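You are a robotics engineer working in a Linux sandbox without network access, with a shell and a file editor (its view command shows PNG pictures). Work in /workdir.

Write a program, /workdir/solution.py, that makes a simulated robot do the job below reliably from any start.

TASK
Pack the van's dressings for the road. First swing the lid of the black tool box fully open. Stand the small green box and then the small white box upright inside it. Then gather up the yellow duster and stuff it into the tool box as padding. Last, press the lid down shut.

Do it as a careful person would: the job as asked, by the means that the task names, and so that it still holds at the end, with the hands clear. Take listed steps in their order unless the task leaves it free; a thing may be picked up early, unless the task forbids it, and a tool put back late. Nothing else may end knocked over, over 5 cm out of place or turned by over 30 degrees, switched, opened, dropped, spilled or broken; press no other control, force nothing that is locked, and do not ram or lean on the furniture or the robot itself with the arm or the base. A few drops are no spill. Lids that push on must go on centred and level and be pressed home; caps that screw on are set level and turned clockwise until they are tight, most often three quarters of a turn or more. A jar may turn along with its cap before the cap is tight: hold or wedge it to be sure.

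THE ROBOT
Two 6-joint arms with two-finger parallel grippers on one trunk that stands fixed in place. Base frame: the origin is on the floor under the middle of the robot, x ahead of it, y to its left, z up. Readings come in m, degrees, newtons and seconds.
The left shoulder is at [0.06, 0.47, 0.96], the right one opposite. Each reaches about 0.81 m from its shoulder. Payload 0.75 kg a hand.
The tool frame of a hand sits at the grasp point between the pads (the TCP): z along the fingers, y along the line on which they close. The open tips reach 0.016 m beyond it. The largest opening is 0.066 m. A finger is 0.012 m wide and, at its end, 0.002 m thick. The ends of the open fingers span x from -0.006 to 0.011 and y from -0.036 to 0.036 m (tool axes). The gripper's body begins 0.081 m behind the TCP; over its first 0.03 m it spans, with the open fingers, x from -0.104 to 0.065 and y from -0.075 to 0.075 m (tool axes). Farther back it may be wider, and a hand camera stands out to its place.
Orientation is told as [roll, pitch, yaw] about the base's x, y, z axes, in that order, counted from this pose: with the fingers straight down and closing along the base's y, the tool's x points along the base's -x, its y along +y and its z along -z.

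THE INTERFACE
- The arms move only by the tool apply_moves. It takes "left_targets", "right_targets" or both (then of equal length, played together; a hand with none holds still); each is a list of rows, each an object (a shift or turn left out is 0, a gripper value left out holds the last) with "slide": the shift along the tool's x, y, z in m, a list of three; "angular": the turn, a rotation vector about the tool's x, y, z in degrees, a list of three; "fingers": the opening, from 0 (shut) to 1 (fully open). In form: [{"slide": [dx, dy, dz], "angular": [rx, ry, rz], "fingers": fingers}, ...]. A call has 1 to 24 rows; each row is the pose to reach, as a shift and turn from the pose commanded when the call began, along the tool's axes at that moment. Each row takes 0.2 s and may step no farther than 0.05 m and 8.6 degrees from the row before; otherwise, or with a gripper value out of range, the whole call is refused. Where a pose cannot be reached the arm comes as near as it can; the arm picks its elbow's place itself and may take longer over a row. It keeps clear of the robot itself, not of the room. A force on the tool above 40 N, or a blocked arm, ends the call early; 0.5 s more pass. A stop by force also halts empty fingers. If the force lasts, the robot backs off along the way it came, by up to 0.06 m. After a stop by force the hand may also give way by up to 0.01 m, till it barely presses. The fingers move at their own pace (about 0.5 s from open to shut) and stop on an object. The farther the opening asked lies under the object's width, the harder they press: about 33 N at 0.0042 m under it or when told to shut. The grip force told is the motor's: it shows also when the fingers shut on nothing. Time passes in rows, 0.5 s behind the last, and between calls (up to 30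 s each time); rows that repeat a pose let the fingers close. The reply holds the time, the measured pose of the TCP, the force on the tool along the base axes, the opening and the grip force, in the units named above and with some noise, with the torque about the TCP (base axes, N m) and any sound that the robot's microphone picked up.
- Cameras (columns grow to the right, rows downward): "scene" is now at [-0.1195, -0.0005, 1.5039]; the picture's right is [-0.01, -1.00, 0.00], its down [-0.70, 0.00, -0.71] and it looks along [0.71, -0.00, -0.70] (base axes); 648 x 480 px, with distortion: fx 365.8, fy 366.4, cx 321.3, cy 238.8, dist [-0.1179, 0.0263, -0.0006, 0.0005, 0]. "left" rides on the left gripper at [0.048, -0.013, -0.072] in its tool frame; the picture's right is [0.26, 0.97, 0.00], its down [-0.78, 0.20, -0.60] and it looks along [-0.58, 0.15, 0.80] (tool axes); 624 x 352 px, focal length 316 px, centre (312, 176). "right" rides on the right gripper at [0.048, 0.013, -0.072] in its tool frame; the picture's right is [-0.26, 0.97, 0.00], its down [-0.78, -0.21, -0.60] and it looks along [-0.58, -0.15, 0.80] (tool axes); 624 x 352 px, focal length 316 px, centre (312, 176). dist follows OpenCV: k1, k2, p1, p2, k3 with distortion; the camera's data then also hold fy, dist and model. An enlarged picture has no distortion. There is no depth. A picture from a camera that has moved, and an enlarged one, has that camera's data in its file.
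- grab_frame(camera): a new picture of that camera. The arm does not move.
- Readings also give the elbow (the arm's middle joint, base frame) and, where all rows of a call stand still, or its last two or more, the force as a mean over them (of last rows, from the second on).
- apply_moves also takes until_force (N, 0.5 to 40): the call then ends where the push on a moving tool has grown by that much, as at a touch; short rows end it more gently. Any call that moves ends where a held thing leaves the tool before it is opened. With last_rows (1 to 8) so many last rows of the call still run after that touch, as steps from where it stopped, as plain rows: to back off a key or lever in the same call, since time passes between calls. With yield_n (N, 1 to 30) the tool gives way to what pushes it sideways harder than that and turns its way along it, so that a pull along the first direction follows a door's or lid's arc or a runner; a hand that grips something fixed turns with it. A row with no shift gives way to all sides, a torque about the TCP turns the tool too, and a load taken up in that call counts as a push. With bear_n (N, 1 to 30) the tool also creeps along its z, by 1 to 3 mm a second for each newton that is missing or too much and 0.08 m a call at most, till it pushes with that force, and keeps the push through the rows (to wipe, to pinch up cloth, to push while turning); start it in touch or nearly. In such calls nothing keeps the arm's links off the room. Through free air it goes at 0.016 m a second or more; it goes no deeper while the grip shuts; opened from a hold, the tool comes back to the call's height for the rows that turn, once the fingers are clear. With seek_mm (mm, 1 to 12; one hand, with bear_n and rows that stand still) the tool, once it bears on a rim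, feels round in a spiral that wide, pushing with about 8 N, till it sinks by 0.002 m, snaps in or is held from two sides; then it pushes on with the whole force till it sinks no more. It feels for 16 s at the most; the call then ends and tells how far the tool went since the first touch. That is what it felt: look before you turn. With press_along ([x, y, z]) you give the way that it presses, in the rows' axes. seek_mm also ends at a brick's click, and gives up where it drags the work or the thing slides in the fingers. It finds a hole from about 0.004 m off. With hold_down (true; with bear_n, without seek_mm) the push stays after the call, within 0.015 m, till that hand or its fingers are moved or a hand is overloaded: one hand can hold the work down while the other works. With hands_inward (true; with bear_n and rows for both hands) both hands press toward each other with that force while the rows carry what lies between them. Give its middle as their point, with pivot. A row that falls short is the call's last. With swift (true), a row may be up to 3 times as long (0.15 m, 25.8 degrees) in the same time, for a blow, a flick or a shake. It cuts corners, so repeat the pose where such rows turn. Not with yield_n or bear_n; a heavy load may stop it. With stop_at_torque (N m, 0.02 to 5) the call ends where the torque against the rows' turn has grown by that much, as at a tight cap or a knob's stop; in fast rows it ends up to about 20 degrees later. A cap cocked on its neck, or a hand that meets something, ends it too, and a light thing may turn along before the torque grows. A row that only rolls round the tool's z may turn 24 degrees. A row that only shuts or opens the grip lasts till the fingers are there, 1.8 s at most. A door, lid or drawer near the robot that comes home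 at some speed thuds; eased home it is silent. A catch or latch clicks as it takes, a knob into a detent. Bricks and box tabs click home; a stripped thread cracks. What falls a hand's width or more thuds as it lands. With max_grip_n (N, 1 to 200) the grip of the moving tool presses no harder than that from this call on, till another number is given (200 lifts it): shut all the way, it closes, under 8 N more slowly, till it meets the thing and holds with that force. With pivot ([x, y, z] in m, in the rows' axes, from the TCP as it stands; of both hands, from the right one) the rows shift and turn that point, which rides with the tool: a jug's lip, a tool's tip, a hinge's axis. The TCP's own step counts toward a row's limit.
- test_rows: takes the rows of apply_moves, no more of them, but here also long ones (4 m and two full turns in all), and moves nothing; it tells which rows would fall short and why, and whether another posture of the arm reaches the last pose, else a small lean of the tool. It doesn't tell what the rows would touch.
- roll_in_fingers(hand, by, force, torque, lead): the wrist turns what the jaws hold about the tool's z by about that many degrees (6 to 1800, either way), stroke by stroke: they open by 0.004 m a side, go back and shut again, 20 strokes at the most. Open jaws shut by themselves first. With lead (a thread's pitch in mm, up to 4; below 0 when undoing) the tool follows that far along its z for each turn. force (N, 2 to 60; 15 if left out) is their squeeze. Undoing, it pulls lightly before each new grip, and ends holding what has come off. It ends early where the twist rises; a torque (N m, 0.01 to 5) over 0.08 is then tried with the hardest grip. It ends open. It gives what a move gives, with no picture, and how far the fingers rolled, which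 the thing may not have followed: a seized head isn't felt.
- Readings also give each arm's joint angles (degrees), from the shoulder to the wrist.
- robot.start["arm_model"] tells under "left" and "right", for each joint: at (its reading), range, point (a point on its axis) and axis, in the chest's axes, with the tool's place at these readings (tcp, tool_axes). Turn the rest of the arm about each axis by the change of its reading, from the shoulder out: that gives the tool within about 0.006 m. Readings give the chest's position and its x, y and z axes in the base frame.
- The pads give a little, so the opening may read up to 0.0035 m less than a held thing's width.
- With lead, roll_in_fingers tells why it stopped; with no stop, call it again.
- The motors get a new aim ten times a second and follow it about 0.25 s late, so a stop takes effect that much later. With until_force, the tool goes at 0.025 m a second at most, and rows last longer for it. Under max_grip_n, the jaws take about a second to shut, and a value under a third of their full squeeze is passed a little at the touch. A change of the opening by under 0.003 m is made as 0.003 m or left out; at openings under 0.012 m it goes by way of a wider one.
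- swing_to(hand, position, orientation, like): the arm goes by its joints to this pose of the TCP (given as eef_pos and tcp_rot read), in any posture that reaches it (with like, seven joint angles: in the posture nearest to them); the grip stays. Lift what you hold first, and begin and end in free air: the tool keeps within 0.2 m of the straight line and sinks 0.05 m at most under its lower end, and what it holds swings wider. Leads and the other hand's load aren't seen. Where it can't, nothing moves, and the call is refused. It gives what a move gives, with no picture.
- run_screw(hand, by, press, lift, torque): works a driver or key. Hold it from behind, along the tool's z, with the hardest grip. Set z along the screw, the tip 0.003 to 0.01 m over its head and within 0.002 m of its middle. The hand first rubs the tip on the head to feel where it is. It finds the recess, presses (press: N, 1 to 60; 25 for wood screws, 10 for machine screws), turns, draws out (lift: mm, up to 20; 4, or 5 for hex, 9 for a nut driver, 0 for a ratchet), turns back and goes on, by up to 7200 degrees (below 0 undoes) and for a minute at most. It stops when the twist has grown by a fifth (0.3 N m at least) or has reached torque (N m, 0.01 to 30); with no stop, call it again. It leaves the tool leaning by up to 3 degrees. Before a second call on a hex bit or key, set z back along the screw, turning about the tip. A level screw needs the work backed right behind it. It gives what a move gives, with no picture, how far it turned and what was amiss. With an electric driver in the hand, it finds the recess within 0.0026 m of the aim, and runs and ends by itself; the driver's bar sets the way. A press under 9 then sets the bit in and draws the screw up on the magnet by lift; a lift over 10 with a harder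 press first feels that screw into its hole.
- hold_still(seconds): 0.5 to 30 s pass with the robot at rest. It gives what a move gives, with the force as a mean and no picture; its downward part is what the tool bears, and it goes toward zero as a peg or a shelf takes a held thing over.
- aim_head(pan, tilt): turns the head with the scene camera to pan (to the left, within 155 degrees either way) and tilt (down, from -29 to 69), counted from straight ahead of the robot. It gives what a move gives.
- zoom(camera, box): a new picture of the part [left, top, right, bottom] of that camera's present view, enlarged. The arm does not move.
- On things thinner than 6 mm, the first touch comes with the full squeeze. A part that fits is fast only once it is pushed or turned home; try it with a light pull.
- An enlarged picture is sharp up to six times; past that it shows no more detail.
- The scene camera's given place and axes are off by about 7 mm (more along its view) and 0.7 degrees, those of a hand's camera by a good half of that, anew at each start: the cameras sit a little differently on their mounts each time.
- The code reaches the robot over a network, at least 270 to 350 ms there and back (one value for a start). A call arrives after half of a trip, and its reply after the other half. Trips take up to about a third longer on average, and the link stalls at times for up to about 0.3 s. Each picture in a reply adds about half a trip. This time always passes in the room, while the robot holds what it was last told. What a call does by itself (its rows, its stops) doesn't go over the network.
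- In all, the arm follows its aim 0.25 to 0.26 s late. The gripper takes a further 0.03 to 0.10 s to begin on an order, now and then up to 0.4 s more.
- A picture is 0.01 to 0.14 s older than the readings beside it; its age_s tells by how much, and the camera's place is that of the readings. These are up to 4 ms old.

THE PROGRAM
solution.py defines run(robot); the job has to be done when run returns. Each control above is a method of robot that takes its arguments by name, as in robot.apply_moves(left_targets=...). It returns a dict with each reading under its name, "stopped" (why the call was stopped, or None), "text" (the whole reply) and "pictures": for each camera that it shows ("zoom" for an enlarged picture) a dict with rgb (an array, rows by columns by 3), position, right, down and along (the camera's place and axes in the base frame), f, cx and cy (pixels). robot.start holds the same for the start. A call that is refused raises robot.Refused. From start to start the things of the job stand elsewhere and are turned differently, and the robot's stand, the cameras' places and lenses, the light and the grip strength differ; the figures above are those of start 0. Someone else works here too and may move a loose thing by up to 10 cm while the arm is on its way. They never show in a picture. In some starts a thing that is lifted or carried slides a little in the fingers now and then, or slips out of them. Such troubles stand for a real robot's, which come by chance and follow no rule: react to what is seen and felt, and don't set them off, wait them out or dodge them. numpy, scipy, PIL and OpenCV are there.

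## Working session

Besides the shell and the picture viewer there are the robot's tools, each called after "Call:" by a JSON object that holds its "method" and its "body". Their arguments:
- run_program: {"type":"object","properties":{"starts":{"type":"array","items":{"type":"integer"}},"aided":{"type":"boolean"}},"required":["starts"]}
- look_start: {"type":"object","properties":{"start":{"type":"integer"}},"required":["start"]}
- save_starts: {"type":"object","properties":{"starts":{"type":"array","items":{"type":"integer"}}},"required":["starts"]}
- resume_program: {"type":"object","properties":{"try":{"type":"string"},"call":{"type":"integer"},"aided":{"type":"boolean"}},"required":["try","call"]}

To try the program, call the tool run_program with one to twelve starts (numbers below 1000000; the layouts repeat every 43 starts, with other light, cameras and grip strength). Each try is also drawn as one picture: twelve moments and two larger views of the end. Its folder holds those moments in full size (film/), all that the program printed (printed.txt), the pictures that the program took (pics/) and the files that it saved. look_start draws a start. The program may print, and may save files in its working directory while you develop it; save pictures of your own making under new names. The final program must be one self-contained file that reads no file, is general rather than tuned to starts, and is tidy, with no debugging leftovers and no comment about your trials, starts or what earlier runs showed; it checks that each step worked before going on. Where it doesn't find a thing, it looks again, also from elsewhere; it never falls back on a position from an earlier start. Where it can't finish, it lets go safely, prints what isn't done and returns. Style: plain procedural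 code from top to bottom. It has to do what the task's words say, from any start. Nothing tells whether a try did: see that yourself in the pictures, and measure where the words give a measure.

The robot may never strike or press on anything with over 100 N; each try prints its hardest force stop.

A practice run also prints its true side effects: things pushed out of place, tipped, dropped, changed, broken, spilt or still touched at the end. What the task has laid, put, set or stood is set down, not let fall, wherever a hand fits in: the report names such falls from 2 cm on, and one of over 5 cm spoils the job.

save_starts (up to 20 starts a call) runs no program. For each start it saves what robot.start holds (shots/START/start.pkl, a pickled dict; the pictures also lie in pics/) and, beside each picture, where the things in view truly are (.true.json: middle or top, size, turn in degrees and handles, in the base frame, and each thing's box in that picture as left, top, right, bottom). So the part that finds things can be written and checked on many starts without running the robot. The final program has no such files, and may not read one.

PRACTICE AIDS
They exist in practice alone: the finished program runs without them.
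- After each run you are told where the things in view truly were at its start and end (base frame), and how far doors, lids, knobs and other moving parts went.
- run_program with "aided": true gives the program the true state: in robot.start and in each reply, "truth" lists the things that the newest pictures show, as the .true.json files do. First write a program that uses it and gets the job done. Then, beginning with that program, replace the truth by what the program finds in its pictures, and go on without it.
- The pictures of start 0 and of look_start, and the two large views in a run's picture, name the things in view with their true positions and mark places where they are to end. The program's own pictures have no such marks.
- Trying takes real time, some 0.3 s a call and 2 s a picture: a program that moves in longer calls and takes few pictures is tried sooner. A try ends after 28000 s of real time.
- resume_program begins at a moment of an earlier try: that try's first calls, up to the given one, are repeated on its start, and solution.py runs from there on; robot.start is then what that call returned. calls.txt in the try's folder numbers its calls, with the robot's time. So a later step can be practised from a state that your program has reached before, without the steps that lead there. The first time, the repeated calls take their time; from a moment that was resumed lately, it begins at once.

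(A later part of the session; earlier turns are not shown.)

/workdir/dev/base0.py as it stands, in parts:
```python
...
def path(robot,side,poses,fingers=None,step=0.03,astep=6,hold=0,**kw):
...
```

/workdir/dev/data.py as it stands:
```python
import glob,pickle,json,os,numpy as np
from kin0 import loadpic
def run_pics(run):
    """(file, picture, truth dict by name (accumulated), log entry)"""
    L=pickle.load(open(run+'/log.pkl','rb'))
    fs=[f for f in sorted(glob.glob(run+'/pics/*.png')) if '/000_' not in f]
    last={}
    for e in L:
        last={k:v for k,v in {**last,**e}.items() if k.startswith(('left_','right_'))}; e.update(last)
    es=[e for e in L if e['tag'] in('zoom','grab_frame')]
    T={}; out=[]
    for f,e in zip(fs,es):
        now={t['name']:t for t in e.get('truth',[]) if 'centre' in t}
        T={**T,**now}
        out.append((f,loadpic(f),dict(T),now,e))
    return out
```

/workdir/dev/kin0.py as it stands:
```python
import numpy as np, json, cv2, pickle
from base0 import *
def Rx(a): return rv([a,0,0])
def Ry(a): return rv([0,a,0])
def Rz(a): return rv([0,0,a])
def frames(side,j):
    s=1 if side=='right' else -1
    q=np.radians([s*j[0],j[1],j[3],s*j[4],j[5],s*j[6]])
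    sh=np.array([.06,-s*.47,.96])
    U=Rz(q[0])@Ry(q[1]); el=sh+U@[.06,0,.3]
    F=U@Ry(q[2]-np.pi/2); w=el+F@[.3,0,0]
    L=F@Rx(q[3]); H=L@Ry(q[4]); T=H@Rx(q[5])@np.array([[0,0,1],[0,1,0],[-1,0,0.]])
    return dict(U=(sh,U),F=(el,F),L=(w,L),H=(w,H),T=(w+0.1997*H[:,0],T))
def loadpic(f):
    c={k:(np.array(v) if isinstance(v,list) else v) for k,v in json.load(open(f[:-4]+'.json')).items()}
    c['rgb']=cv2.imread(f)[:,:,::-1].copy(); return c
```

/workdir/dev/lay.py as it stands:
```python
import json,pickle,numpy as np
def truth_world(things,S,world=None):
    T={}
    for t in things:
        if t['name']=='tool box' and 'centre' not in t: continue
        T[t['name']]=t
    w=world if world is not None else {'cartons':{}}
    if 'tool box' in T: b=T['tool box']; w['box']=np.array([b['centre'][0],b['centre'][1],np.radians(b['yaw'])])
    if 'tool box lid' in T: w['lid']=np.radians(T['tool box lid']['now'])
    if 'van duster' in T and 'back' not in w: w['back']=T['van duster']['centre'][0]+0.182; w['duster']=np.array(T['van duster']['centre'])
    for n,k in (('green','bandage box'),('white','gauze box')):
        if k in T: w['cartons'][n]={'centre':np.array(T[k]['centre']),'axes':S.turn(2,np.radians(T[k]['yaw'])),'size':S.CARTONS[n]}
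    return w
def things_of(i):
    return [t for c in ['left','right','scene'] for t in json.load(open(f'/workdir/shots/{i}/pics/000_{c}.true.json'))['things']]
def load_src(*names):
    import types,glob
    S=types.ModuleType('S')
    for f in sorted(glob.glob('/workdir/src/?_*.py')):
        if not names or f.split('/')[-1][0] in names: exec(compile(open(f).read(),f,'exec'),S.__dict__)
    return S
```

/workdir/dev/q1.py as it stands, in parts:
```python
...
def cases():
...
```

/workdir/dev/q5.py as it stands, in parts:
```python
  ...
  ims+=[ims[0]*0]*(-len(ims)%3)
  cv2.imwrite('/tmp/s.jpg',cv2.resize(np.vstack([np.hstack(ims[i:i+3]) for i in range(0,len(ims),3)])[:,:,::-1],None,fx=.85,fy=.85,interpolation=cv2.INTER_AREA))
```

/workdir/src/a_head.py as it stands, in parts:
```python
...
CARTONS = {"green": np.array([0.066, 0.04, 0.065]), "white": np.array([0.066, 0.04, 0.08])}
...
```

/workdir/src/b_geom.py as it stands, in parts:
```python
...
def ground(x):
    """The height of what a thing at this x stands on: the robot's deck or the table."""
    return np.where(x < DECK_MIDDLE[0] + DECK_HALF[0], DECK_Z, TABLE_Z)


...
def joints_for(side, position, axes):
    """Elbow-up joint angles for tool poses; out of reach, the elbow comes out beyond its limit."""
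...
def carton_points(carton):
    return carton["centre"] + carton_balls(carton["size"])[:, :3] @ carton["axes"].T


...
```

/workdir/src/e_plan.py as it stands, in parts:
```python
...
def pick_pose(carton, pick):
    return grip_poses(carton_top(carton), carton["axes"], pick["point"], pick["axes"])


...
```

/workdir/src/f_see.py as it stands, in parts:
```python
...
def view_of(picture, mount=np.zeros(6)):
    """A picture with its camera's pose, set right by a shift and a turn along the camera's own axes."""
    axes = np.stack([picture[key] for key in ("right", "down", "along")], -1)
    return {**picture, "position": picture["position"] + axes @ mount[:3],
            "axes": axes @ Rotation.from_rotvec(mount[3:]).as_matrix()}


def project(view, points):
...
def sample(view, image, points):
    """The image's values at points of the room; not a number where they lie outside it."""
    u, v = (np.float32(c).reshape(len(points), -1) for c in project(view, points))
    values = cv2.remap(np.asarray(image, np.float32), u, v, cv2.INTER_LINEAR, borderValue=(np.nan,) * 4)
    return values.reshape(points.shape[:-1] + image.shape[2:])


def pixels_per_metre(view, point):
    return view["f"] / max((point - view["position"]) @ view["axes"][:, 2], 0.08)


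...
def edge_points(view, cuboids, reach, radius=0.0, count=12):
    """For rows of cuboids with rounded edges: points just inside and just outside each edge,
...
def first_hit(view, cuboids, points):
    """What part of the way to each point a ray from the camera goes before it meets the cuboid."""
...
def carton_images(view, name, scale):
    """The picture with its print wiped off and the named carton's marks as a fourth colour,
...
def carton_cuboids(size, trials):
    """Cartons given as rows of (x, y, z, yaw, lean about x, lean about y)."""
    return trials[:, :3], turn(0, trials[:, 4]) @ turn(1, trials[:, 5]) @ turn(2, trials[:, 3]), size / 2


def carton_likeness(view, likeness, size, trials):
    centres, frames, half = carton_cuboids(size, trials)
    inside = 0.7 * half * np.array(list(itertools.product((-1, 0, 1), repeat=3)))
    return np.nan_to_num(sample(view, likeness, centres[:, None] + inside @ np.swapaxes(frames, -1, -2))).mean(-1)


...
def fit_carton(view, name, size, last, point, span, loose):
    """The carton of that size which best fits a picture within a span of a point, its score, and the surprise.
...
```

```bash
cd /workdir/dev; cat > /tmp/k.py <<'E'
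import pickle,numpy as np,sys
L=pickle.load(open(sys.argv[1]+'/log.pkl','rb')); prev={}
for i,e in enumerate(L):
    for t in e.get('truth',[]):
        if 'key' in t['name'] or 'board' in t['name'] or 'torch' in t['name']:
            c=np.array(t['centre'])
            if t['name'] in prev and np.linalg.norm(c-prev[t['name']])>.002: print(i+1,e['tag'],e['side'],t['name'],c,e['note'][-2:],[np.round(x.get('right_eef_pos',0),3) for x in L[i-2:i+1]])
            prev[t['name']]=c
E
python3 /tmp/k.py ../runs/022_start36; python3 showlog.py ../runs/022_start36 8 22 | cut -c1-220
cat > m1.py <<'E'
from lay import *
import glob,sys,time,cv2
S=load_src()
def yaw(k): return np.degrees(np.arctan2(k['axes'][1,1],k['axes'][0,1]))
def data():
    out=[]
    for f in sorted(glob.glob('/workdir/runs/*/moved.pkl')):
        for i,d in enumerate(pickle.load(open(f,'rb'))): d['id']=f.split('/')[-2][4:]+'/%d'%i; out.append(d)
    return out
def inview(d):
    u,v=S.project(d['view'],S.carton_points(d['true'])); return ((u>0)&(u<624)&(v>0)&(v<352)).mean()
if __name__=='__main__':
    part=int(sys.argv[1]); R=[]
    for d in data()[part::2]:
        k,s,db=S.fit_carton(d['view'],d['name'],S.CARTONS[d['name']],d['last'],d['last']['centre'],.15,True)
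        f=S.fit_carton(d['view'],d['name'],S.CARTONS[d['name']][[0,2,1]],None,k['centre'],.05,True)[1] if s>.4 else 0
        t=d['true']; e=np.linalg.norm((k['centre']-t['centre'])[:2]); dy=(yaw(k)-yaw(t)+90)%180-90
        R.append(dict(id=d['id'],name=d['name'],moved=np.linalg.norm(d['last']['centre']-t['centre']),inview=inview(d),err=e,dy=dy,s=s,db=db,flat=f,fit=k,shift=np.linalg.norm(k['centre']-d['last']['centre'])))
    pickle.dump(R,open('/tmp/m%d.pkl'%part,'wb'))
E
cat > m2.py <<'E'
import pickle,numpy as np,sys
R=sum([pickle.load(open('/tmp/m%d.pkl'%p,'rb')) for p in(0,1)],[])
thr=float(sys.argv[1]) if len(sys.argv)>1 else .55
good=lambda r:r['err']<.016 and abs(r['dy'])<12
for n in('green','white'):
    G=[r for r in R if r['name']==n and good(r)]; B=[r for r in R if r['name']==n and not good(r)]
    print(n,'good',len(G),np.percentile([r['s']-r['db'] for r in G],[0,5,25,50]).round(2),'unmoved',np.sort([round(r['s']-r['db'],2) for r in G if r['moved']<.005]),'bad',len(B),np.sort([round(float(r['s']-r['db']),2) for r in B])[::-1][:12])
for r in sorted(R,key=lambda r:r['id']):
    acc=r['s']-r['db']>=thr and r['flat']<r['s']+.03
    if acc!=good(r) and (acc or r['inview']>.9): print(r['id'],r['name'],'ACC' if acc else 'rej',*['%s %.2f'%(k,r[k]) for k in('inview','s','db','flat')],*['%s %d'%(k,r[k]*1e3) for k in('moved','err','shift')],'dy %d'%r['dy'])
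E
time (python3 m1.py 0 & python3 m1.py 1; wait); python3 m2.py
```

```text
13 apply_moves left ramp key [ 0.541 -0.225  1.254] [] [array([ 0.3  , -0.471,  1.158]), array([ 0.3  , -0.471,  1.158]), array([ 0.3  , -0.471,  1.158])]
   # fitbox [ 0.364 -0.053] -178.6 lid 68.8  0.44
8 zoom scene
   # fit green up [ 0.271 -0.341  0.912] 80 0.86 0.15
   # fit green lying [ 0.277 -0.354  0.9  ] 81 0.81 0.15
   # measure_carton green -> True
9 zoom scene
   # fit white up [ 0.342 -0.307  0.92 ] 99 0.81 0.15
   # fit white lying [ 0.363 -0.321  0.9  ] 9 0.73 0.15
   # measure_carton white -> True
   # lid_overlap -> -0.01
   # plan_lid_push left room 0.032 pick None cpu 0.7
10 ap l 13.7 [300 470 1158] e [0 0 0] F [-1 1 -3] g0.0/26
11 ap l 17.8 [201 -51 1160] e [-1 0 -4] F [1 2 3] g0.0/25
12 ap l 19.0 [203 -51 1165] e [0 0 0] F [-6 11 -4] g0.0/25
13 ap l 23.9 [205 -148 1189] e [0 0 0] F [-9 18 -8] g0.0/26 lid105.0 box[365 -53 941]-179/0
14 ap l 26.5 [202 -50 1160] e [0 1 -4] F [7 -15 3] g0.0/25
15 ap l 30.5 [299 469 1156] e [0 -1 -1] F [2 -1 -7] g0.0/25
16 zoom scene
   # fitbox [ 0.363 -0.052] -178.7 lid 106.0  0.64
   # lid_overlap -> -0.011
   # plan_peek green right room 0.048 pick None cpu 0.0
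17 ap r 36.5 [269 -370 1008] e [-1 0 -2] F [13 -3 3] g66.1/0
18 grab_frame right
   # plan_peek green right room 0.036 pick None cpu 0.0
19 ap r 39.8 [350 -327 1009] e [-1 0 -1] F [-12 -4 -3] g66.1/0
20 grab_frame right
   # plan_peek green right room 0.026 pick None cpu 0.0
21 ap r 46.3 [286 -408 991] e [41 -5 26] F [14 0 2] g66.1/0
22 ap r 48.1 [244 -404 964] e [-2 0 -1] F [2 1 5] g66.1/0
green good 49 [0.39 0.62 0.75 0.81] unmoved [0.75 0.88 0.91 0.92 0.93 0.93 0.95] bad 17 [0.91 0.88 0.84 0.84 0.79 0.76 0.73 0.71 0.69 0.68 0.65 0.61]
white good 48 [0.57 0.59 0.64 0.73] unmoved [0.75 0.78 0.87 0.89 0.96 0.96 0.97 0.97] bad 23 [0.73 0.71 0.67 0.67 0.67 0.66 0.66 0.64 0.6  0.6  0.56 0.54]
start1/13 white ACC inview 1.00 s 0.72 db 0.06 flat 0.70 moved 30 err 17 shift 24 dy -15
start1/4 green ACC inview 0.44 s 0.83 db 0.15 flat 0.82 moved 99 err 53 shift 47 dy 34
start10/0 green ACC inview 1.00 s 0.94 db 0.04 flat 0.85 moved 2 err 17 shift 17 dy 0
start10/10 white ACC inview 1.00 s 0.82 db 0.15 flat 0.76 moved 94 err 36 shift 59 dy 14
start10/11 white ACC inview 1.00 s 0.79 db 0.15 flat 0.71 moved 85 err 21 shift 67 dy -24
start10/13 white ACC inview 1.00 s 0.81 db 0.07 flat 0.78 moved 34 err 18 shift 25 dy -5
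start10/3 green ACC inview 1.00 s 0.90 db 0.14 flat 0.77 moved 42 err 30 shift 36 dy 2
start10/4 green ACC inview 1.00 s 0.92 db 0.04 flat 0.78 moved 25 err 29 shift 15 dy 1
start10/5 green ACC inview 1.00 s 0.88 db 0.15 flat 0.83 moved 33 err 17 shift 51 dy -2
start10/8 green ACC inview 1.00 s 0.91 db 0.08 flat 0.70 moved 32 err 27 shift 26 dy 1
start12/17 white ACC inview 1.00 s 0.76 db 0.05 flat 0.74 moved 43 err 25 shift 21 dy 0
start24/6 green ACC inview 1.00 s 0.80 db 0.15 flat 0.71 moved 46 err 18 shift 64 dy 0
start24/9 white ACC inview 1.00 s 0.82 db 0.15 flat 0.71 moved 68 err 37 shift 82 dy 32
start28/11 white ACC inview 0.89 s 0.71 db 0.15 flat 0.69 moved 59 err 40 shift 45 dy 21
start28/16 white ACC inview 1.00 s 0.73 db 0.06 flat 0.65 moved 37 err 17 shift 23 dy -4
start28/4 green ACC inview 1.00 s 0.84 db 0.15 flat 0.76 moved 76 err 32 shift 107 dy 10
start3/1 green ACC inview 0.83 s 0.85 db 0.00 flat 0.86 moved 24 err 23 shift 6 dy 0
start3/13 white ACC inview 1.00 s 0.75 db 0.15 flat 0.75 moved 88 err 108 shift 29 dy -21
start3/3 green ACC inview 1.00 s 0.94 db 0.15 flat 0.88 moved 41 err 17 shift 56 dy -3
start36/1 green rej inview 1.00 s 0.54 db 0.15 flat 0.52 moved 86 err 5 shift 92 dy 0
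start7/13 white ACC inview 1.00 s 0.69 db 0.02 flat 0.63 moved 43 err 31 shift 14 dy -4
start7/6 green ACC inview 1.00 s 0.86 db 0.15 flat 0.78 moved 72 err 98 shift 154 dy 5
real	1m21.803s
user	2m31.845s
sys	0m2.481s
```

```bash
cd /workdir/dev; cat > m3.py <<'E'
from m1 import *
import itertools
def draw(v,im,k,col):
    C=np.array(list(itertools.product((-1,1),repeat=3)))
    P=k['centre']+(C*k['size']/2)@k['axes'].T; u,w=S.project(v,P)
    for i in range(8):
        for j in range(i):
            if np.abs(C[i]-C[j]).sum()==2: cv2.line(im,(int(u[i]),int(w[i])),(int(u[j]),int(w[j])),col,1,cv2.LINE_AA)
R={r['id']:r for p in(0,1) for r in pickle.load(open('/tmp/m%d.pkl'%p,'rb'))}; ims=[]
D={d['id']:d for d in data()}
for a in sys.argv[1:]:
    d=D['start'+a]; r=R[d['id']]; im=d['view']['rgb'].copy()
    draw(d['view'],im,d['true'],(0,255,0)); draw(d['view'],im,r['fit'],(255,0,0))
    cv2.putText(im,'%s %s %.2f'%(a,d['name'],r['s']),(4,340),0,.7,(255,0,255),2); ims.append(im)
ims+=[ims[0]*0]*(-len(ims)%3)
cv2.imwrite('/tmp/s.jpg',cv2.resize(np.vstack([np.hstack(ims[i:i+3]) for i in range(0,len(ims),3)])[:,:,::-1],None,fx=.85,fy=.85,interpolation=cv2.INTER_AREA))
E
python3 m3.py 1/13 10/0 10/10 10/11 10/3 10/4 12/17 24/9 28/4 3/13 7/13 7/6
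```

```text
(no output)
```

View /tmp/s.jpg

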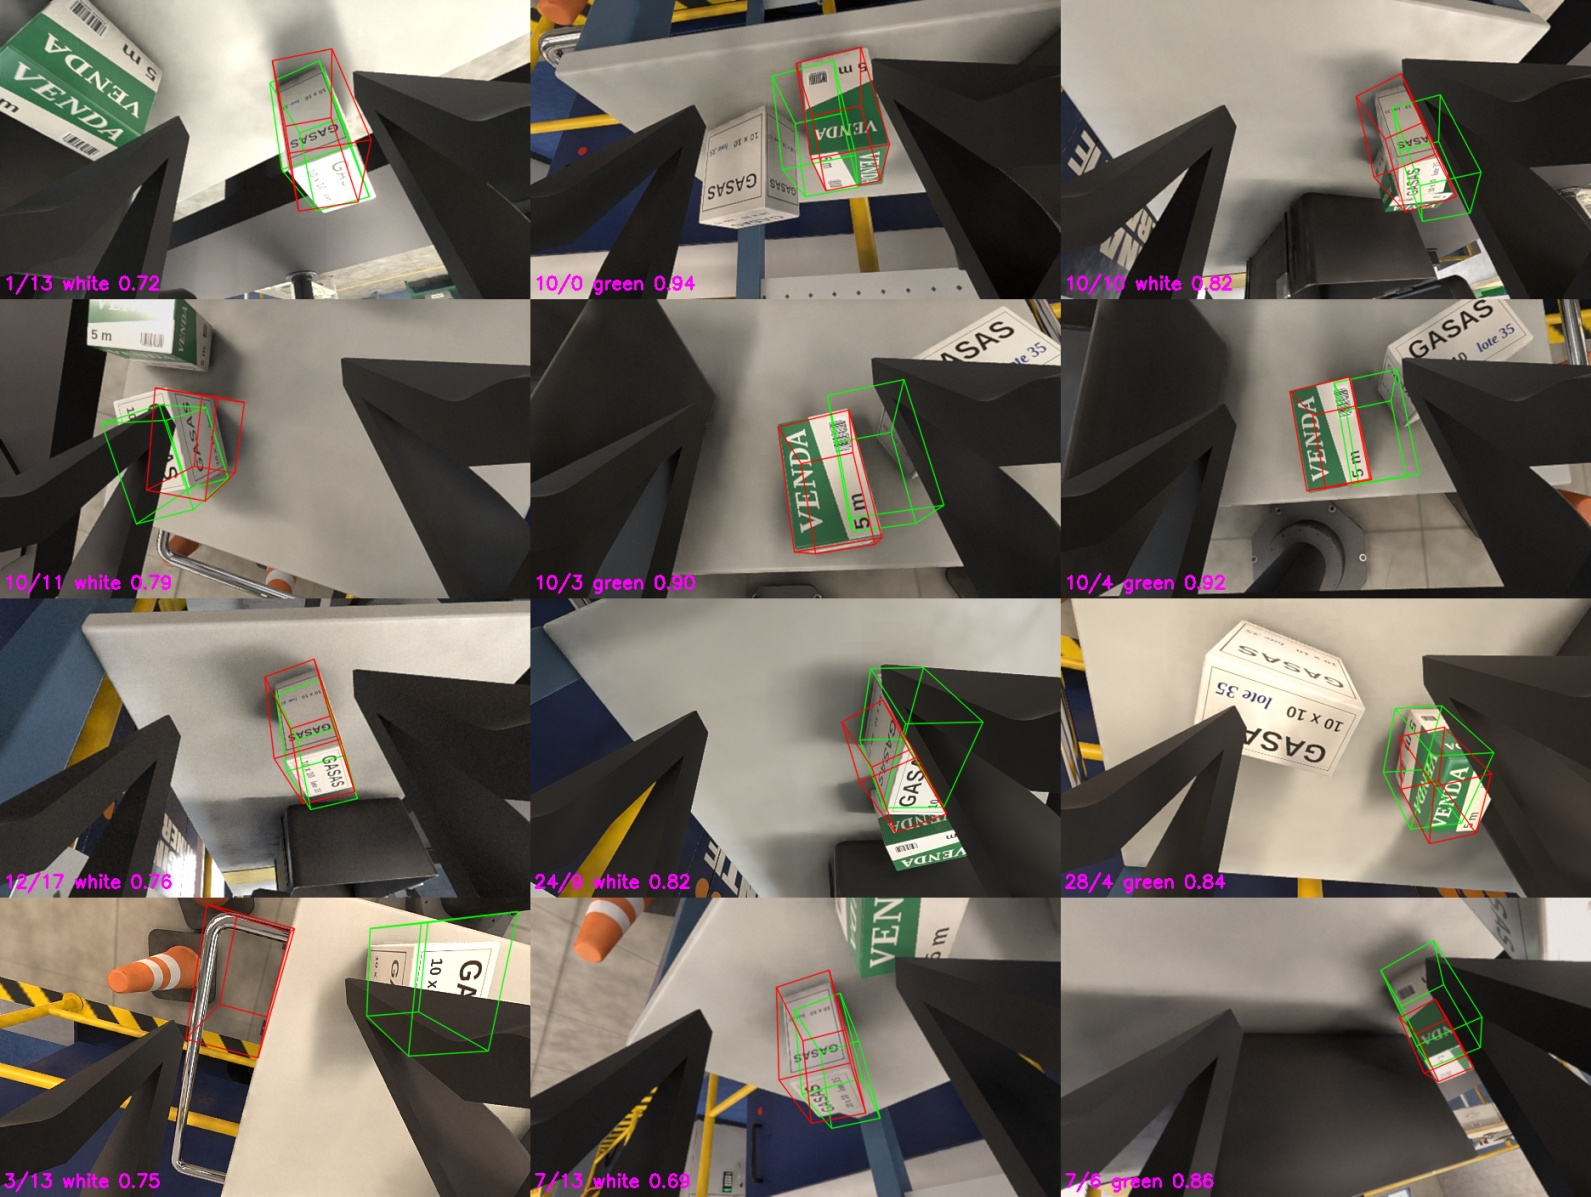

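```bash
cd /workdir/dev; cat > m4.py <<'E'
from m1 import *
import functools
for d in data():
    if inview(d)<.99: continue
    v=d['view']; t=d['true']; size=t['size']; scale=S.pixels_per_metre(v,t['centre'])
    if np.linalg.norm(d['last']['centre']-t['centre'])>.045: continue
    if not any(a in d['id'] for a in sys.argv[1:]): continue
    plain,lk=S.carton_images(v,d['name'],scale)
    k,s,db=S.fit_carton(v,d['name'],size,None,t['centre'],.05,True)
    pos,ax=S.pick_pose(d['last'],d['pick'])
    e=k['centre']-t['centre']
    print(d['id'],d['name'],d['pick']['side'],'base',(e*1e3).round(),'tool',(e@ax*1e3).round(),'s %.2f'%s,'dy %d'%((yaw(k)-yaw(t)+90)%180-90),'q',np.degrees(S.joints_for(d['pick']['side'],pos,ax)).round())
E
python3 m4.py start10 start3/ start7
```

```text
start10/0 green right base [-9. 16.  0.] tool [ 6. 17. -4.] s 0.95 dy 0 q [ 56.  -3. 125. -34.  42.  71.]
start10/1 green right base [11.  8. -5.] tool [11. -8.  5.] s 0.88 dy -8 q [  39.    2.  114.   -0.   64. -139.]
start10/3 green right base [-14.  27.  -2.] tool [ -7. -29.  -7.] s 0.91 dy 2 q [ 64.   7. 131. -93.  45. -51.]
start10/4 green right base [-2. 29.  1.] tool [  2. -29.   1.] s 0.92 dy 1 q [ 62.  -0. 130. -64.  39. -79.]
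start10/5 green right base [ 0. 10.  1.] tool [-1. 10. -1.] s 0.88 dy 0 q [ 50.  -5. 123. -14.  52.  55.]
start10/6 green right base [ 8. 15. -8.] tool [ 10. -14.   8.] s 0.90 dy -1 q [  47.    9.  104.   -0.   67. -140.]
start10/7 green right base [ 2.  5. -4.] tool [-2.  5.  4.] s 0.90 dy -1 q [ 41.   2. 113.   0.  65.  44.]
start10/8 green right base [-7. 26.  3.] tool [ -1. -27.  -5.] s 0.92 dy 1 q [ 60.   4. 125. -62.  40. -80.]
start10/9 white right base [-1.  7. -5.] tool [5. 2. 6.] s 0.98 dy -4 q [ 21.   6. 106.  16.  70.  79.]
start10/13 white right base [-4. 13. -8.] tool [16.  2.  4.] s 0.82 dy -2 q [ 36.  13.  97. -15.  74. 107.]
start10/14 white right base [ 28. -59. -14.] tool [-59.   9.  30.] s 0.67 dy 8 q [ 39.   3. 110. -15.  72. 116.]
start10/15 white right base [11. -9. -5.] tool [14. -5.  2.] s 0.84 dy -3 q [  16.    4.  110.   15.   71. -109.]
start10/16 white right base [-4.  6. -4.] tool [6. 0. 6.] s 0.92 dy -4 q [ 25.   5. 107.  16.  70.  76.]
start3/0 green right base [ 9. 10.  2.] tool [-9. -9.  3.] s 0.94 dy -2 q [ 42. -20. 140.   1.  39. -51.]
start3/2 green right base [-3.  3. -1.] tool [ 3. -2.  3.] s 0.79 dy -3 q [ 20.  -4. 125.  34.  62.  78.]
start3/3 green right base [18.  4.  1.] tool [-10. -15.   3.] s 0.94 dy -3 q [ 19.  -6. 136.  62.  52. -90.]
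start3/7 white right base [ 1.  1. -8.] tool [-6.  0.  4.] s 0.96 dy -5 q [ 17.  14. 106.  -0. 105.  -0.]
start3/9 white right base [12. -2. -1.] tool [-10.  -5.   3.] s 0.84 dy -2 q [ 11. -28. 141.   1.  52.  -5.]
start3/10 white right base [ 1. -2. -4.] tool [-0. -2.  4.] s 0.88 dy -5 q [ 26. -16. 130.   0.  66.  13.]
start3/11 white right base [ 3.  0. -5.] tool [-5. -0.  3.] s 0.98 dy -4 q [ 16.   7. 109.   2.  94.   3.]
start3/12 white right base [ 2.  2. -3.] tool [-4.  1.  2.] s 0.97 dy -5 q [ 20.  -3. 118.  -0.  80.  -1.]
start3/14 white right base [ 2. -2. -4.] tool [-2. -3.  4.] s 0.84 dy -4 q [ 22. -18. 131.   0.  66.  13.]
start3/15 white right base [ 5.  1. -6.] tool [-8. -0.  3.] s 0.96 dy -4 q [ 14.   9. 107.  -3.  94.  -5.]
start7/0 green right base [-2.  5. 10.] tool [-7. -2. -8.] s 0.94 dy 1 q [  22.    4.  113.   15.   69. -115.]
start7/1 green right base [-1.  6.  8.] tool [-7. -3. -6.] s 0.93 dy 2 q [  21.    7.  108.   15.   69. -111.]
start7/2 green right base [-3.  5.  8.] tool [ 9.  2. -4.] s 0.87 dy 0 q [ 16.  13. 102.  26.  82.  52.]
start7/3 green right base [-3.  5.  7.] tool [-7. -2. -6.] s 0.95 dy 2 q [  20.    6.  110.   14.   72. -124.]
start7/4 green right base [ 1. -1.  6.] tool [-0. -2. -6.] s 0.96 dy 0 q [  24.   -7.  127.   23.   48. -112.]
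start7/5 green right base [-5.  5.  8.] tool [-8.  1. -6.] s 0.94 dy 1 q [  20.   10.  105.   16.   69. -107.]
start7/7 green right base [-1. -0. 11.] tool [ -3.  -1. -11.] s 0.94 dy 0 q [  23.    1.  117.   19.   58. -107.]
start7/8 green right base [-4.  5.  5.] tool [ 8.  1. -3.] s 0.89 dy 0 q [ 22.   2. 115.  15.  69.  65.]
start7/9 white right base [-9. -5. -7.] tool [ 8. -9.  3.] s 0.80 dy 0 q [ 24.  -6. 125. -33.  46.  72.]
start7/11 white right base [-10.   2.   9.] tool [  7.  -3. -11.] s 0.79 dy -3 q [ 17.   3. 111. -13.  56.  51.]
start7/13 white right base [-11.  -3.  -7.] tool [ 8. -9.  5.] s 0.73 dy -6 q [ 24.  -7. 122. -15.  58.  68.]
start7/14 white right base [-8. -1. -4.] tool [ 7. -4.  2.] s 0.78 dy -1 q [ 23.   2. 111. -13.  57.  56.]
start7/15 white right base [-5. -3.  0.] tool [-2.  5. -1.] s 0.92 dy -2 q [  22.   -0.  114.  -14.   57. -121.]
start7/16 white right base [-1.  1.  4.] tool [-2.  0. -4.] s 0.75 dy 1 q [  15.    5.  106.   -0.   69. -142.]
start7/17 white right base [-2. -0.  0.] tool [-1.  1. -0.] s 0.79 dy 1 q [  17.    7.  104.   -0.   69. -128.]
```

```bash
cd /workdir/dev; cat > m5.py <<'E'
import q1,m1,sys,pickle,numpy as np
from data import loadpic
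from lay import truth_world
S=m1.S
def allcases():
    out=[dict(id=d['id'],name=d['name'],view=d['view'],true=d['true'],last=d['last'],side=d['pick']['side']) for d in m1.data()]
    for c in q1.cases():
        if not c['hand']: continue
        t=truth_world(c['T'].values(),S)['cartons'].get(c['name'])
        if t is None or c['T']['bandage box' if c['name']=='green' else 'gauze box'].get('tilt',0)>5: continue
        last=c['world']['cartons'].get(c['name'])
        if last is not None and (last['axes'][2,2]<.9 or last['size'][2]<.05): last=None
        out.append(dict(id=c['run'].split('/')[-1]+'/'+c['f'].split('/')[-1][:3],name=c['name'],view=S.view_of(loadpic(c['f'])),true=t,last=last,side='left' if 'left' in c['f'] else 'right'))
    return out
def tool_of(v,side):
    s=1 if side=='left' else -1
    A=np.array([[.26*s,.97,0],[-.78,.205*s,-.6],[-.58,.15*s,.8]]).T; u,_,w=np.linalg.svd(A); A=u@w
    R=v['axes']@A.T; return v['position']-R@[.048,-.013*s,-.072],R
if __name__=='__main__':
    R=[]
    for d in allcases()[int(sys.argv[1])::2]:
        if m1.inview(d)<.9: continue
        t=d['true']; k,s,db=S.fit_carton(d['view'],d['name'],t['size'],None,t['centre'],.03,True)
        p,ax=tool_of(d['view'],d['side'])
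        R.append(dict(id=d['id'],side=d['side'],s=s,e=k['centre']-t['centre'],ax=ax,q=S.joints_for(d['side'],p,ax),dist=np.linalg.norm(t['centre']-p),dy=(m1.yaw(k)-m1.yaw(t)+90)%180-90))
    pickle.dump(R,open('/tmp/n%s.pkl'%sys.argv[1],'wb'))
E
python3 m5.py 0 & python3 m5.py 1; wait; cat > /tmp/n.py <<'E'
import pickle,numpy as np
R=[r for p in(0,1) for r in pickle.load(open('/tmp/n%d.pkl'%p,'rb')) if r['s']>.84 and abs(r['dy'])<15]
E=np.array([np.linalg.norm(r['e']) for r in R])*1e3; Q=np.degrees([r['q'] for r in R]); print(len(R),np.percentile(E,[50,75,90,95,100]).round())
for j in range(6):
    x=np.abs(Q[:,j]) if j in(0,3,5) else Q[:,j]; b=np.percentile(x,[0,20,40,60,80,90,100])
    print('q%d'%j,*['%d..%d: %.0f/%.0f |'%(a,c,np.median(E[(x>=a)&(x<=c)]),np.percentile(E[(x>=a)&(x<=c)],90)) for a,c in zip(b,b[1:])])
for i in np.argsort(-E)[:16]: print(R[i]['id'],R[i]['side'],(R[i]['e']@R[i]['ax']*1e3).round(),Q[i].round(),'d%d'%(R[i]['dist']*1e3),'%.2f'%R[i]['s'])
E
python3 /tmp/n.py
```

```text
161 [ 8. 11. 14. 19. 61.]
q0 0..15: 9/16 | 15..22: 8/12 | 22..33: 8/13 | 33..51: 7/19 | 51..64: 9/20 | 64..89: 10/23 |
q1 -34..-7: 10/18 | -7..3: 8/16 | 3..17: 9/14 | 17..29: 7/13 | 29..34: 7/10 | 34..48: 8/11 |
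q2 23..60: 7/11 | 60..81: 6/13 | 81..98: 9/13 | 98..123: 6/16 | 123..133: 9/16 | 133..151: 13/19 |
q3 0..0: 6/13 | 0..10: 8/11 | 10..15: 7/11 | 15..42: 7/14 | 42..61: 10/22 | 61..134: 13/20 |
q4 16..54: 12/21 | 54..77: 8/13 | 77..84: 8/14 | 84..94: 6/11 | 94..99: 7/10 | 99..117: 8/9 |
q5 0..30: 8/14 | 30..70: 6/13 | 70..98: 9/17 | 98..126: 9/16 | 126..147: 9/17 | 147..162: 7/10 |
start7/6 right [-51.   7.  33.] [   7.   28.   74.   23.   99. -116.] d146 0.85
start10/3 right [ -7. -29.  -7.] [ 70.  -5. 130. -77.  51. -68.] d87 0.92
start10/4 right [  2. -29.   1.] [  64.  -12.  121.  -47.   52. -100.] d116 0.92
start10/8 right [ -1. -27.  -6.] [ 63.  -6. 121. -51.  50. -92.] d84 0.92
014_start66/029 right [  1. -19.   8.] [ 42.   3. 118. -25.  16.  30.] d76 0.92
014_start49/052 right [ -6. -19.  -6.] [  34.  -14.  152.  126.   27. -123.] d90 0.93
019_start49/072 right [ -3. -17. -10.] [  41.  -13.  150.  134.   21. -146.] d81 0.86
start10/6 right [ 10. -14.   8.] [  43.   11.   89.    0.   80. -143.] d84 0.90
020_start51/149 left [-13.   2.  13.] [ -7.  23.  71. -45.  83. -93.] d141 0.94
start3/3 right [-10. -15.   3.] [  3. -15. 136.  52.  68. -89.] d141 0.94
start10/0 right [ 6. 17. -4.] [ 68. -14. 131. -33.  53.  79.] d101 0.95
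021_start77/088 left [17.  4.  1.] [-89.  39.  50.   0. 106.   1.] d93 0.99
start36/14 right [-15.  -5.   5.] [  -4.   -8.  113.   13.   82. -121.] d156 0.87
019_start49/034 right [  0. -14.  -9.] [  34.  -11.  147.  110.   30. -132.] d78 0.90
021_start77/034 right [-6. 13. -4.] [ 28.  10. 100.  -4.  39.  24.] d87 0.94
021_start69/064 right [-10.   4. -10.] [ 45. -13. 133. -55.  45. -89.] d67 0.84
```

```bash
cd /workdir/dev; cat > m6.py <<'E'
import m5,m1,sys,pickle,os,numpy as np
S=m1.S
if not os.path.exists('/tmp/all.pkl'): pickle.dump(m5.allcases(),open('/tmp/all.pkl','wb'))
D=pickle.load(open('/tmp/all.pkl','rb'))
if __name__=='__main__':
  for var in sys.argv[1:]:
    S=m1.load_src()
    if var!='base': exec(open('var_%s.py'%var).read(),S.__dict__)
    R=[]
    for d in D:
        t=d['true']; last=d['last']; P=(last or t)['centre']
        if np.linalg.norm(P-t['centre'])>.11: continue
        k,s,db=S.fit_carton(d['view'],d['name'],t['size'],last,P,.15,True)
        R.append(dict(id=d['id'],name=d['name'],moved=np.linalg.norm(P-t['centre']),inview=m1.inview(d),err=np.linalg.norm((k['centre']-t['centre'])[:2]),dy=(m1.yaw(k)-m1.yaw(t)+90)%180-90,s=s,db=db,fit=k,shift=np.linalg.norm(k['centre']-P)))
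    pickle.dump(R,open('/tmp/v_%s.pkl'%var,'wb'))
E
cat > m7.py <<'E'
import pickle,sys,numpy as np
for var in sys.argv[1:]:
    R=pickle.load(open('/tmp/v_%s.pkl'%var,'rb'))
    good=lambda r:r['err']<(.032 if r['id'][:8]=='start10/' and r['name']=='green' else .02 if '_' in r['id'] else .016) and abs(r['dy'])<12
    for n in('green','white'):
        G=[r for r in R if r['name']==n and good(r)]; B=[r for r in R if r['name']==n and not good(r)]
        print(var,n,'good',len(G),'unmoved',np.percentile([r['s']-r['db'] for r in G if r['moved']<.015],[0,3,10,50]).round(2),'moved',np.percentile([r['s']-r['db'] for r in G if r['moved']>.015],[0,10,50]).round(2),'mean err %.1f'%(1e3*np.mean([r['err'] for r in G])),'bad',len(B))
        print('     near-bad',*['%s:%.2f'%(r['id'].replace('start',''),r['s']-r['db']) for r in sorted(B,key=lambda r:r['db']-r['s']) if r['shift']<.035][:9])
E
cat > var_ring.py <<'E'
def carton_score(view, plain, likeness, size, reach, trials):
    cuboids = carton_cuboids(size, trials)
    inner, outer, lengths, faces = edge_points(view, cuboids, reach)
    inner, outer, beyond = (sample(view, plain, points).reshape(-1, 12, 3, 4, 4).mean(-2) for points in (inner, outer, outer + (outer - inner) * 0.0025 / reach))
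    step = np.tanh(np.abs(outer - inner)[..., :3].mean(-1) / 0.12) - (outer[..., 3] + np.nan_to_num(beyond[..., 3])) * (faces == 1)[..., None]
    hidden = ~(inner[..., 1] > -1.7) | np.isnan(step)
    weights = lengths * (faces > 0)
    edges = (np.where(hidden, 0.3, step).mean(-1) * weights).sum(-1) / weights.sum(-1)
    afloat = trials[:, 2] - size[2] / 2 - ground(trials[:, 0])
    doubt = (afloat / 0.1) ** 2 + (trials[:, 4:] ** 2).sum(-1)
    return 0.5 * edges + 0.5 * carton_likeness(view, likeness, size, trials) - doubt
E
cat > var_sharp.py <<'E'
def carton_score(view, plain, likeness, size, reach, trials):
    cuboids = carton_cuboids(size, trials)
    inner, outer, lengths, faces = edge_points(view, cuboids, reach)
    inner, outer, within, beyond = (sample(view, plain, points).reshape(-1, 12, 3, 4, 4).mean(-2) for points in (inner, outer, 2 * inner - outer, 2 * outer - inner))
    rise = outer - inner
    slope = np.nan_to_num(np.minimum(np.maximum((beyond - outer) * np.sign(rise), 0), np.maximum((inner - within) * np.sign(rise), 0)))
    step = np.tanh(np.maximum(np.abs(rise) - 1.5 * slope, 0)[..., :3].mean(-1) / 0.1) - (outer[..., 3] + np.nan_to_num(beyond[..., 3])) * (faces == 1)[..., None]
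    hidden = ~(inner[..., 1] > -1.7) | np.isnan(step)
    weights = lengths * (faces > 0)
    edges = (np.where(hidden, 0.3, step).mean(-1) * weights).sum(-1) / weights.sum(-1)
    afloat = trials[:, 2] - size[2] / 2 - ground(trials[:, 0])
    doubt = (afloat / 0.1) ** 2 + (trials[:, 4:] ** 2).sum(-1)
    return 0.5 * edges + 0.5 * carton_likeness(view, likeness, size, trials) - doubt
E
python3 -c "import m6"; (python3 m6.py base ring & python3 m6.py sharp; wait); python3 m7.py base ring sharp
```

```text
base green good 126 unmoved [0.5  0.69 0.82 0.91] moved [0.39 0.65 0.78] mean err 7.9 bad 22
     near-bad 3/1:0.84 014_49/102:0.81 021_45/030:0.81 021_92/048:0.69 021_92/039:0.68 019_49/028:0.66 24/1:0.61 021_92/036:0.56
base white good 95 unmoved [0.69 0.72 0.75 0.87] moved [0.57 0.6  0.69] mean err 6.1 bad 23
     near-bad 10/13:0.73 12/17:0.71 7/13:0.67 28/16:0.66 1/13:0.66 28/14:0.60 3/13:0.60 36/12:0.52
ring green good 127 unmoved [0.5  0.65 0.81 0.91] moved [0.39 0.65 0.78] mean err 7.8 bad 21
     near-bad 3/1:0.84 014_49/102:0.81 021_45/030:0.79 021_92/048:0.67 021_92/039:0.67 019_49/028:0.65 24/1:0.61
ring white good 95 unmoved [0.68 0.72 0.75 0.87] moved [0.49 0.59 0.69] mean err 6.3 bad 23
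     near-bad 10/13:0.72 12/17:0.71 7/13:0.67 28/16:0.66 1/13:0.66 3/13:0.59 28/14:0.58
sharp green good 129 unmoved [0.5  0.65 0.82 0.91] moved [0.37 0.66 0.77] mean err 7.9 bad 19
     near-bad 3/1:0.84 021_45/030:0.77 021_92/048:0.67 021_92/039:0.66 24/1:0.60 021_92/036:0.57
sharp white good 99 unmoved [0.69 0.72 0.74 0.87] moved [0.5  0.58 0.68] mean err 6.0 bad 19
     near-bad 10/13:0.70 7/13:0.68 28/16:0.68 3/13:0.60 28/14:0.59
```

```bash
cd /workdir/dev; cat > m8.py <<'E'
from m6 import *
import cv2,itertools
def draw(v,im,k,col):
    C=np.array(list(itertools.product((-1,1),repeat=3)))
    P=k['centre']+(C*k['size']/2)@k['axes'].T; u,w=S.project(v,P)
    for i in range(8):
        for j in range(i):
            if np.abs(C[i]-C[j]).sum()==2: cv2.line(im,(int(u[i]),int(w[i])),(int(u[j]),int(w[j])),col,1,cv2.LINE_AA)
var=sys.argv[1]
if var!='base': exec(open('var_%s.py'%var).read(),S.__dict__)
rows=[]
for a in sys.argv[2:]:
    d=[d for d in D if d['id'].replace('start','')==a][0]; v=d['view']; t=d['true']; P=(d['last'] or t)['centre']
    k,s,db=S.fit_carton(v,d['name'],t['size'],d['last'],P,.15,True)
    k2,s2,_=S.fit_carton(v,d['name'],t['size'],t,t['centre'],.01,True)
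    plain,lk=S.carton_images(v,d['name'],S.pixels_per_metre(v,P))
    im=v['rgb'].copy(); draw(v,im,k,(255,0,0)); draw(v,im,k2,(0,255,255)); cv2.putText(im,'%s %.2f-%.2f / %.2f'%(a,s,db,s2),(4,340),0,.7,(255,0,255),2)
    m=(np.dstack([plain[...,3],np.clip(lk,0,1),plain[...,1]<-1.7])*255).astype(np.uint8)
    rows.append(np.hstack([im,m]))
rows+=[rows[0]*0]*(len(rows)%2)
cv2.imwrite('/tmp/s.jpg',cv2.resize(np.vstack([np.hstack(rows[i:i+2]) for i in range(0,len(rows),2)])[:,:,::-1],None,fx=.66,fy=.66,interpolation=cv2.INTER_AREA))
E
python3 m8.py sharp 021_45/030 021_92/048 021_92/039 3/1 7/13 28/16
```

```text
(no output)
```

View /tmp/s.jpg

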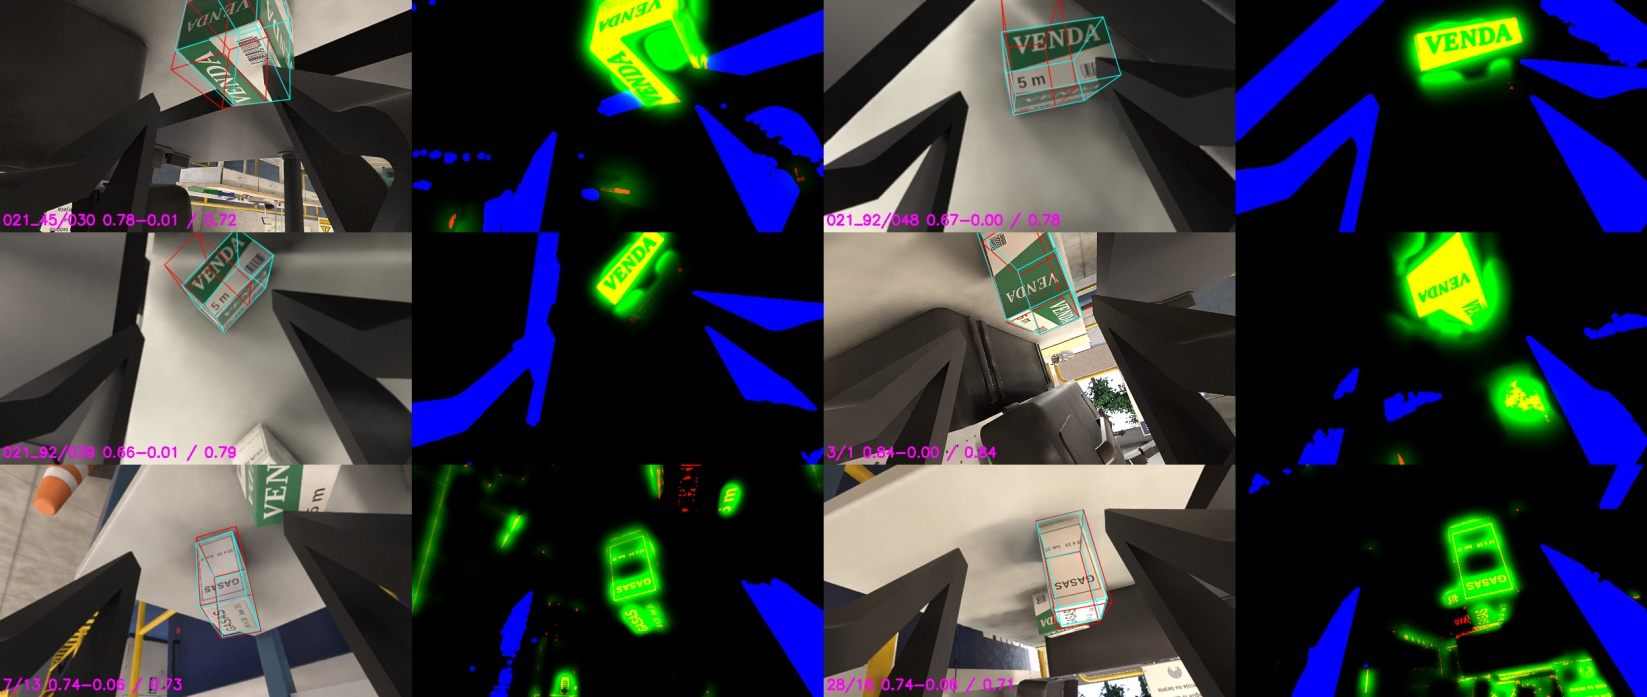

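```bash
cd /workdir/dev; cat > var_cover.py <<'E'
exec(open('var_sharp.py').read())
_score = carton_score
_cache = {}
def carton_score(view, plain, likeness, size, reach, trials):
    if _cache.get('k') is not likeness:
        v, u = np.nonzero((plain[..., 3] > 0.15) & (likeness > 0.6))
        keep = slice(None, None, len(u) // 150 + 1)
        _cache.update(k=likeness, p=view["position"] + np.stack([u[keep] - view["cx"], v[keep] - view["cy"], view["f"] + 0 * u[keep]], -1) @ view["axes"].T / view["f"])
    marks = _cache['p']
    if len(marks) == 0: return _score(view, plain, likeness, size, reach, trials)
    centres, frames, half = carton_cuboids(size, trials)
    on, near = (np.isfinite(first_hit(view, (centres, frames, half + m), np.broadcast_to(marks, (len(trials), *marks.shape)))).sum(-1) for m in (reach, 0.025))
    return _score(view, plain, likeness, size, reach, trials) - WEIGHT * (near - on) / (near + 3)
WEIGHT = 0.4
E
cat > var_cover2.py <<'E'
exec(open('var_cover.py').read())
def surprise(known, trials):
    if known is None:
        return np.full(len(trials), 0.08)
    moved, turned = np.linalg.norm((trials - known)[:, :2], axis=-1), np.sin(trials[:, 3] - known[3])
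    return np.minimum(0.025 * ((moved / 0.02) ** 2 + (turned / 0.2) ** 2), 0.08)
E
time (python3 m6.py cover & python3 m6.py cover2; wait); python3 m7.py cover cover2
```

```text
cover green good 131 unmoved [0.5  0.63 0.79 0.91] moved [0.39 0.63 0.77] mean err 7.9 bad 17
     near-bad 3/1:0.84 019_49/092:0.80 021_45/030:0.72 021_92/036:0.56
cover white good 100 unmoved [0.64 0.65 0.7  0.83] moved [0.42 0.52 0.64] mean err 6.2 bad 18
     near-bad 7/13:0.67 28/16:0.67 10/13:0.65 10/15:0.63 3/13:0.53
cover2 green good 126 unmoved [0.5  0.68 0.77 0.92] moved [0.46 0.72 0.83] mean err 7.6 bad 22
     near-bad 3/1:0.84 021_45/030:0.73 24/1:0.65 021_92/036:0.63
cover2 white good 101 unmoved [0.65 0.66 0.72 0.83] moved [0.49 0.59 0.71] mean err 6.5 bad 17
     near-bad 7/13:0.70 10/15:0.70 28/16:0.69 3/13:0.60
real	3m10.289s
user	6m6.518s
sys	0m7.877s
```

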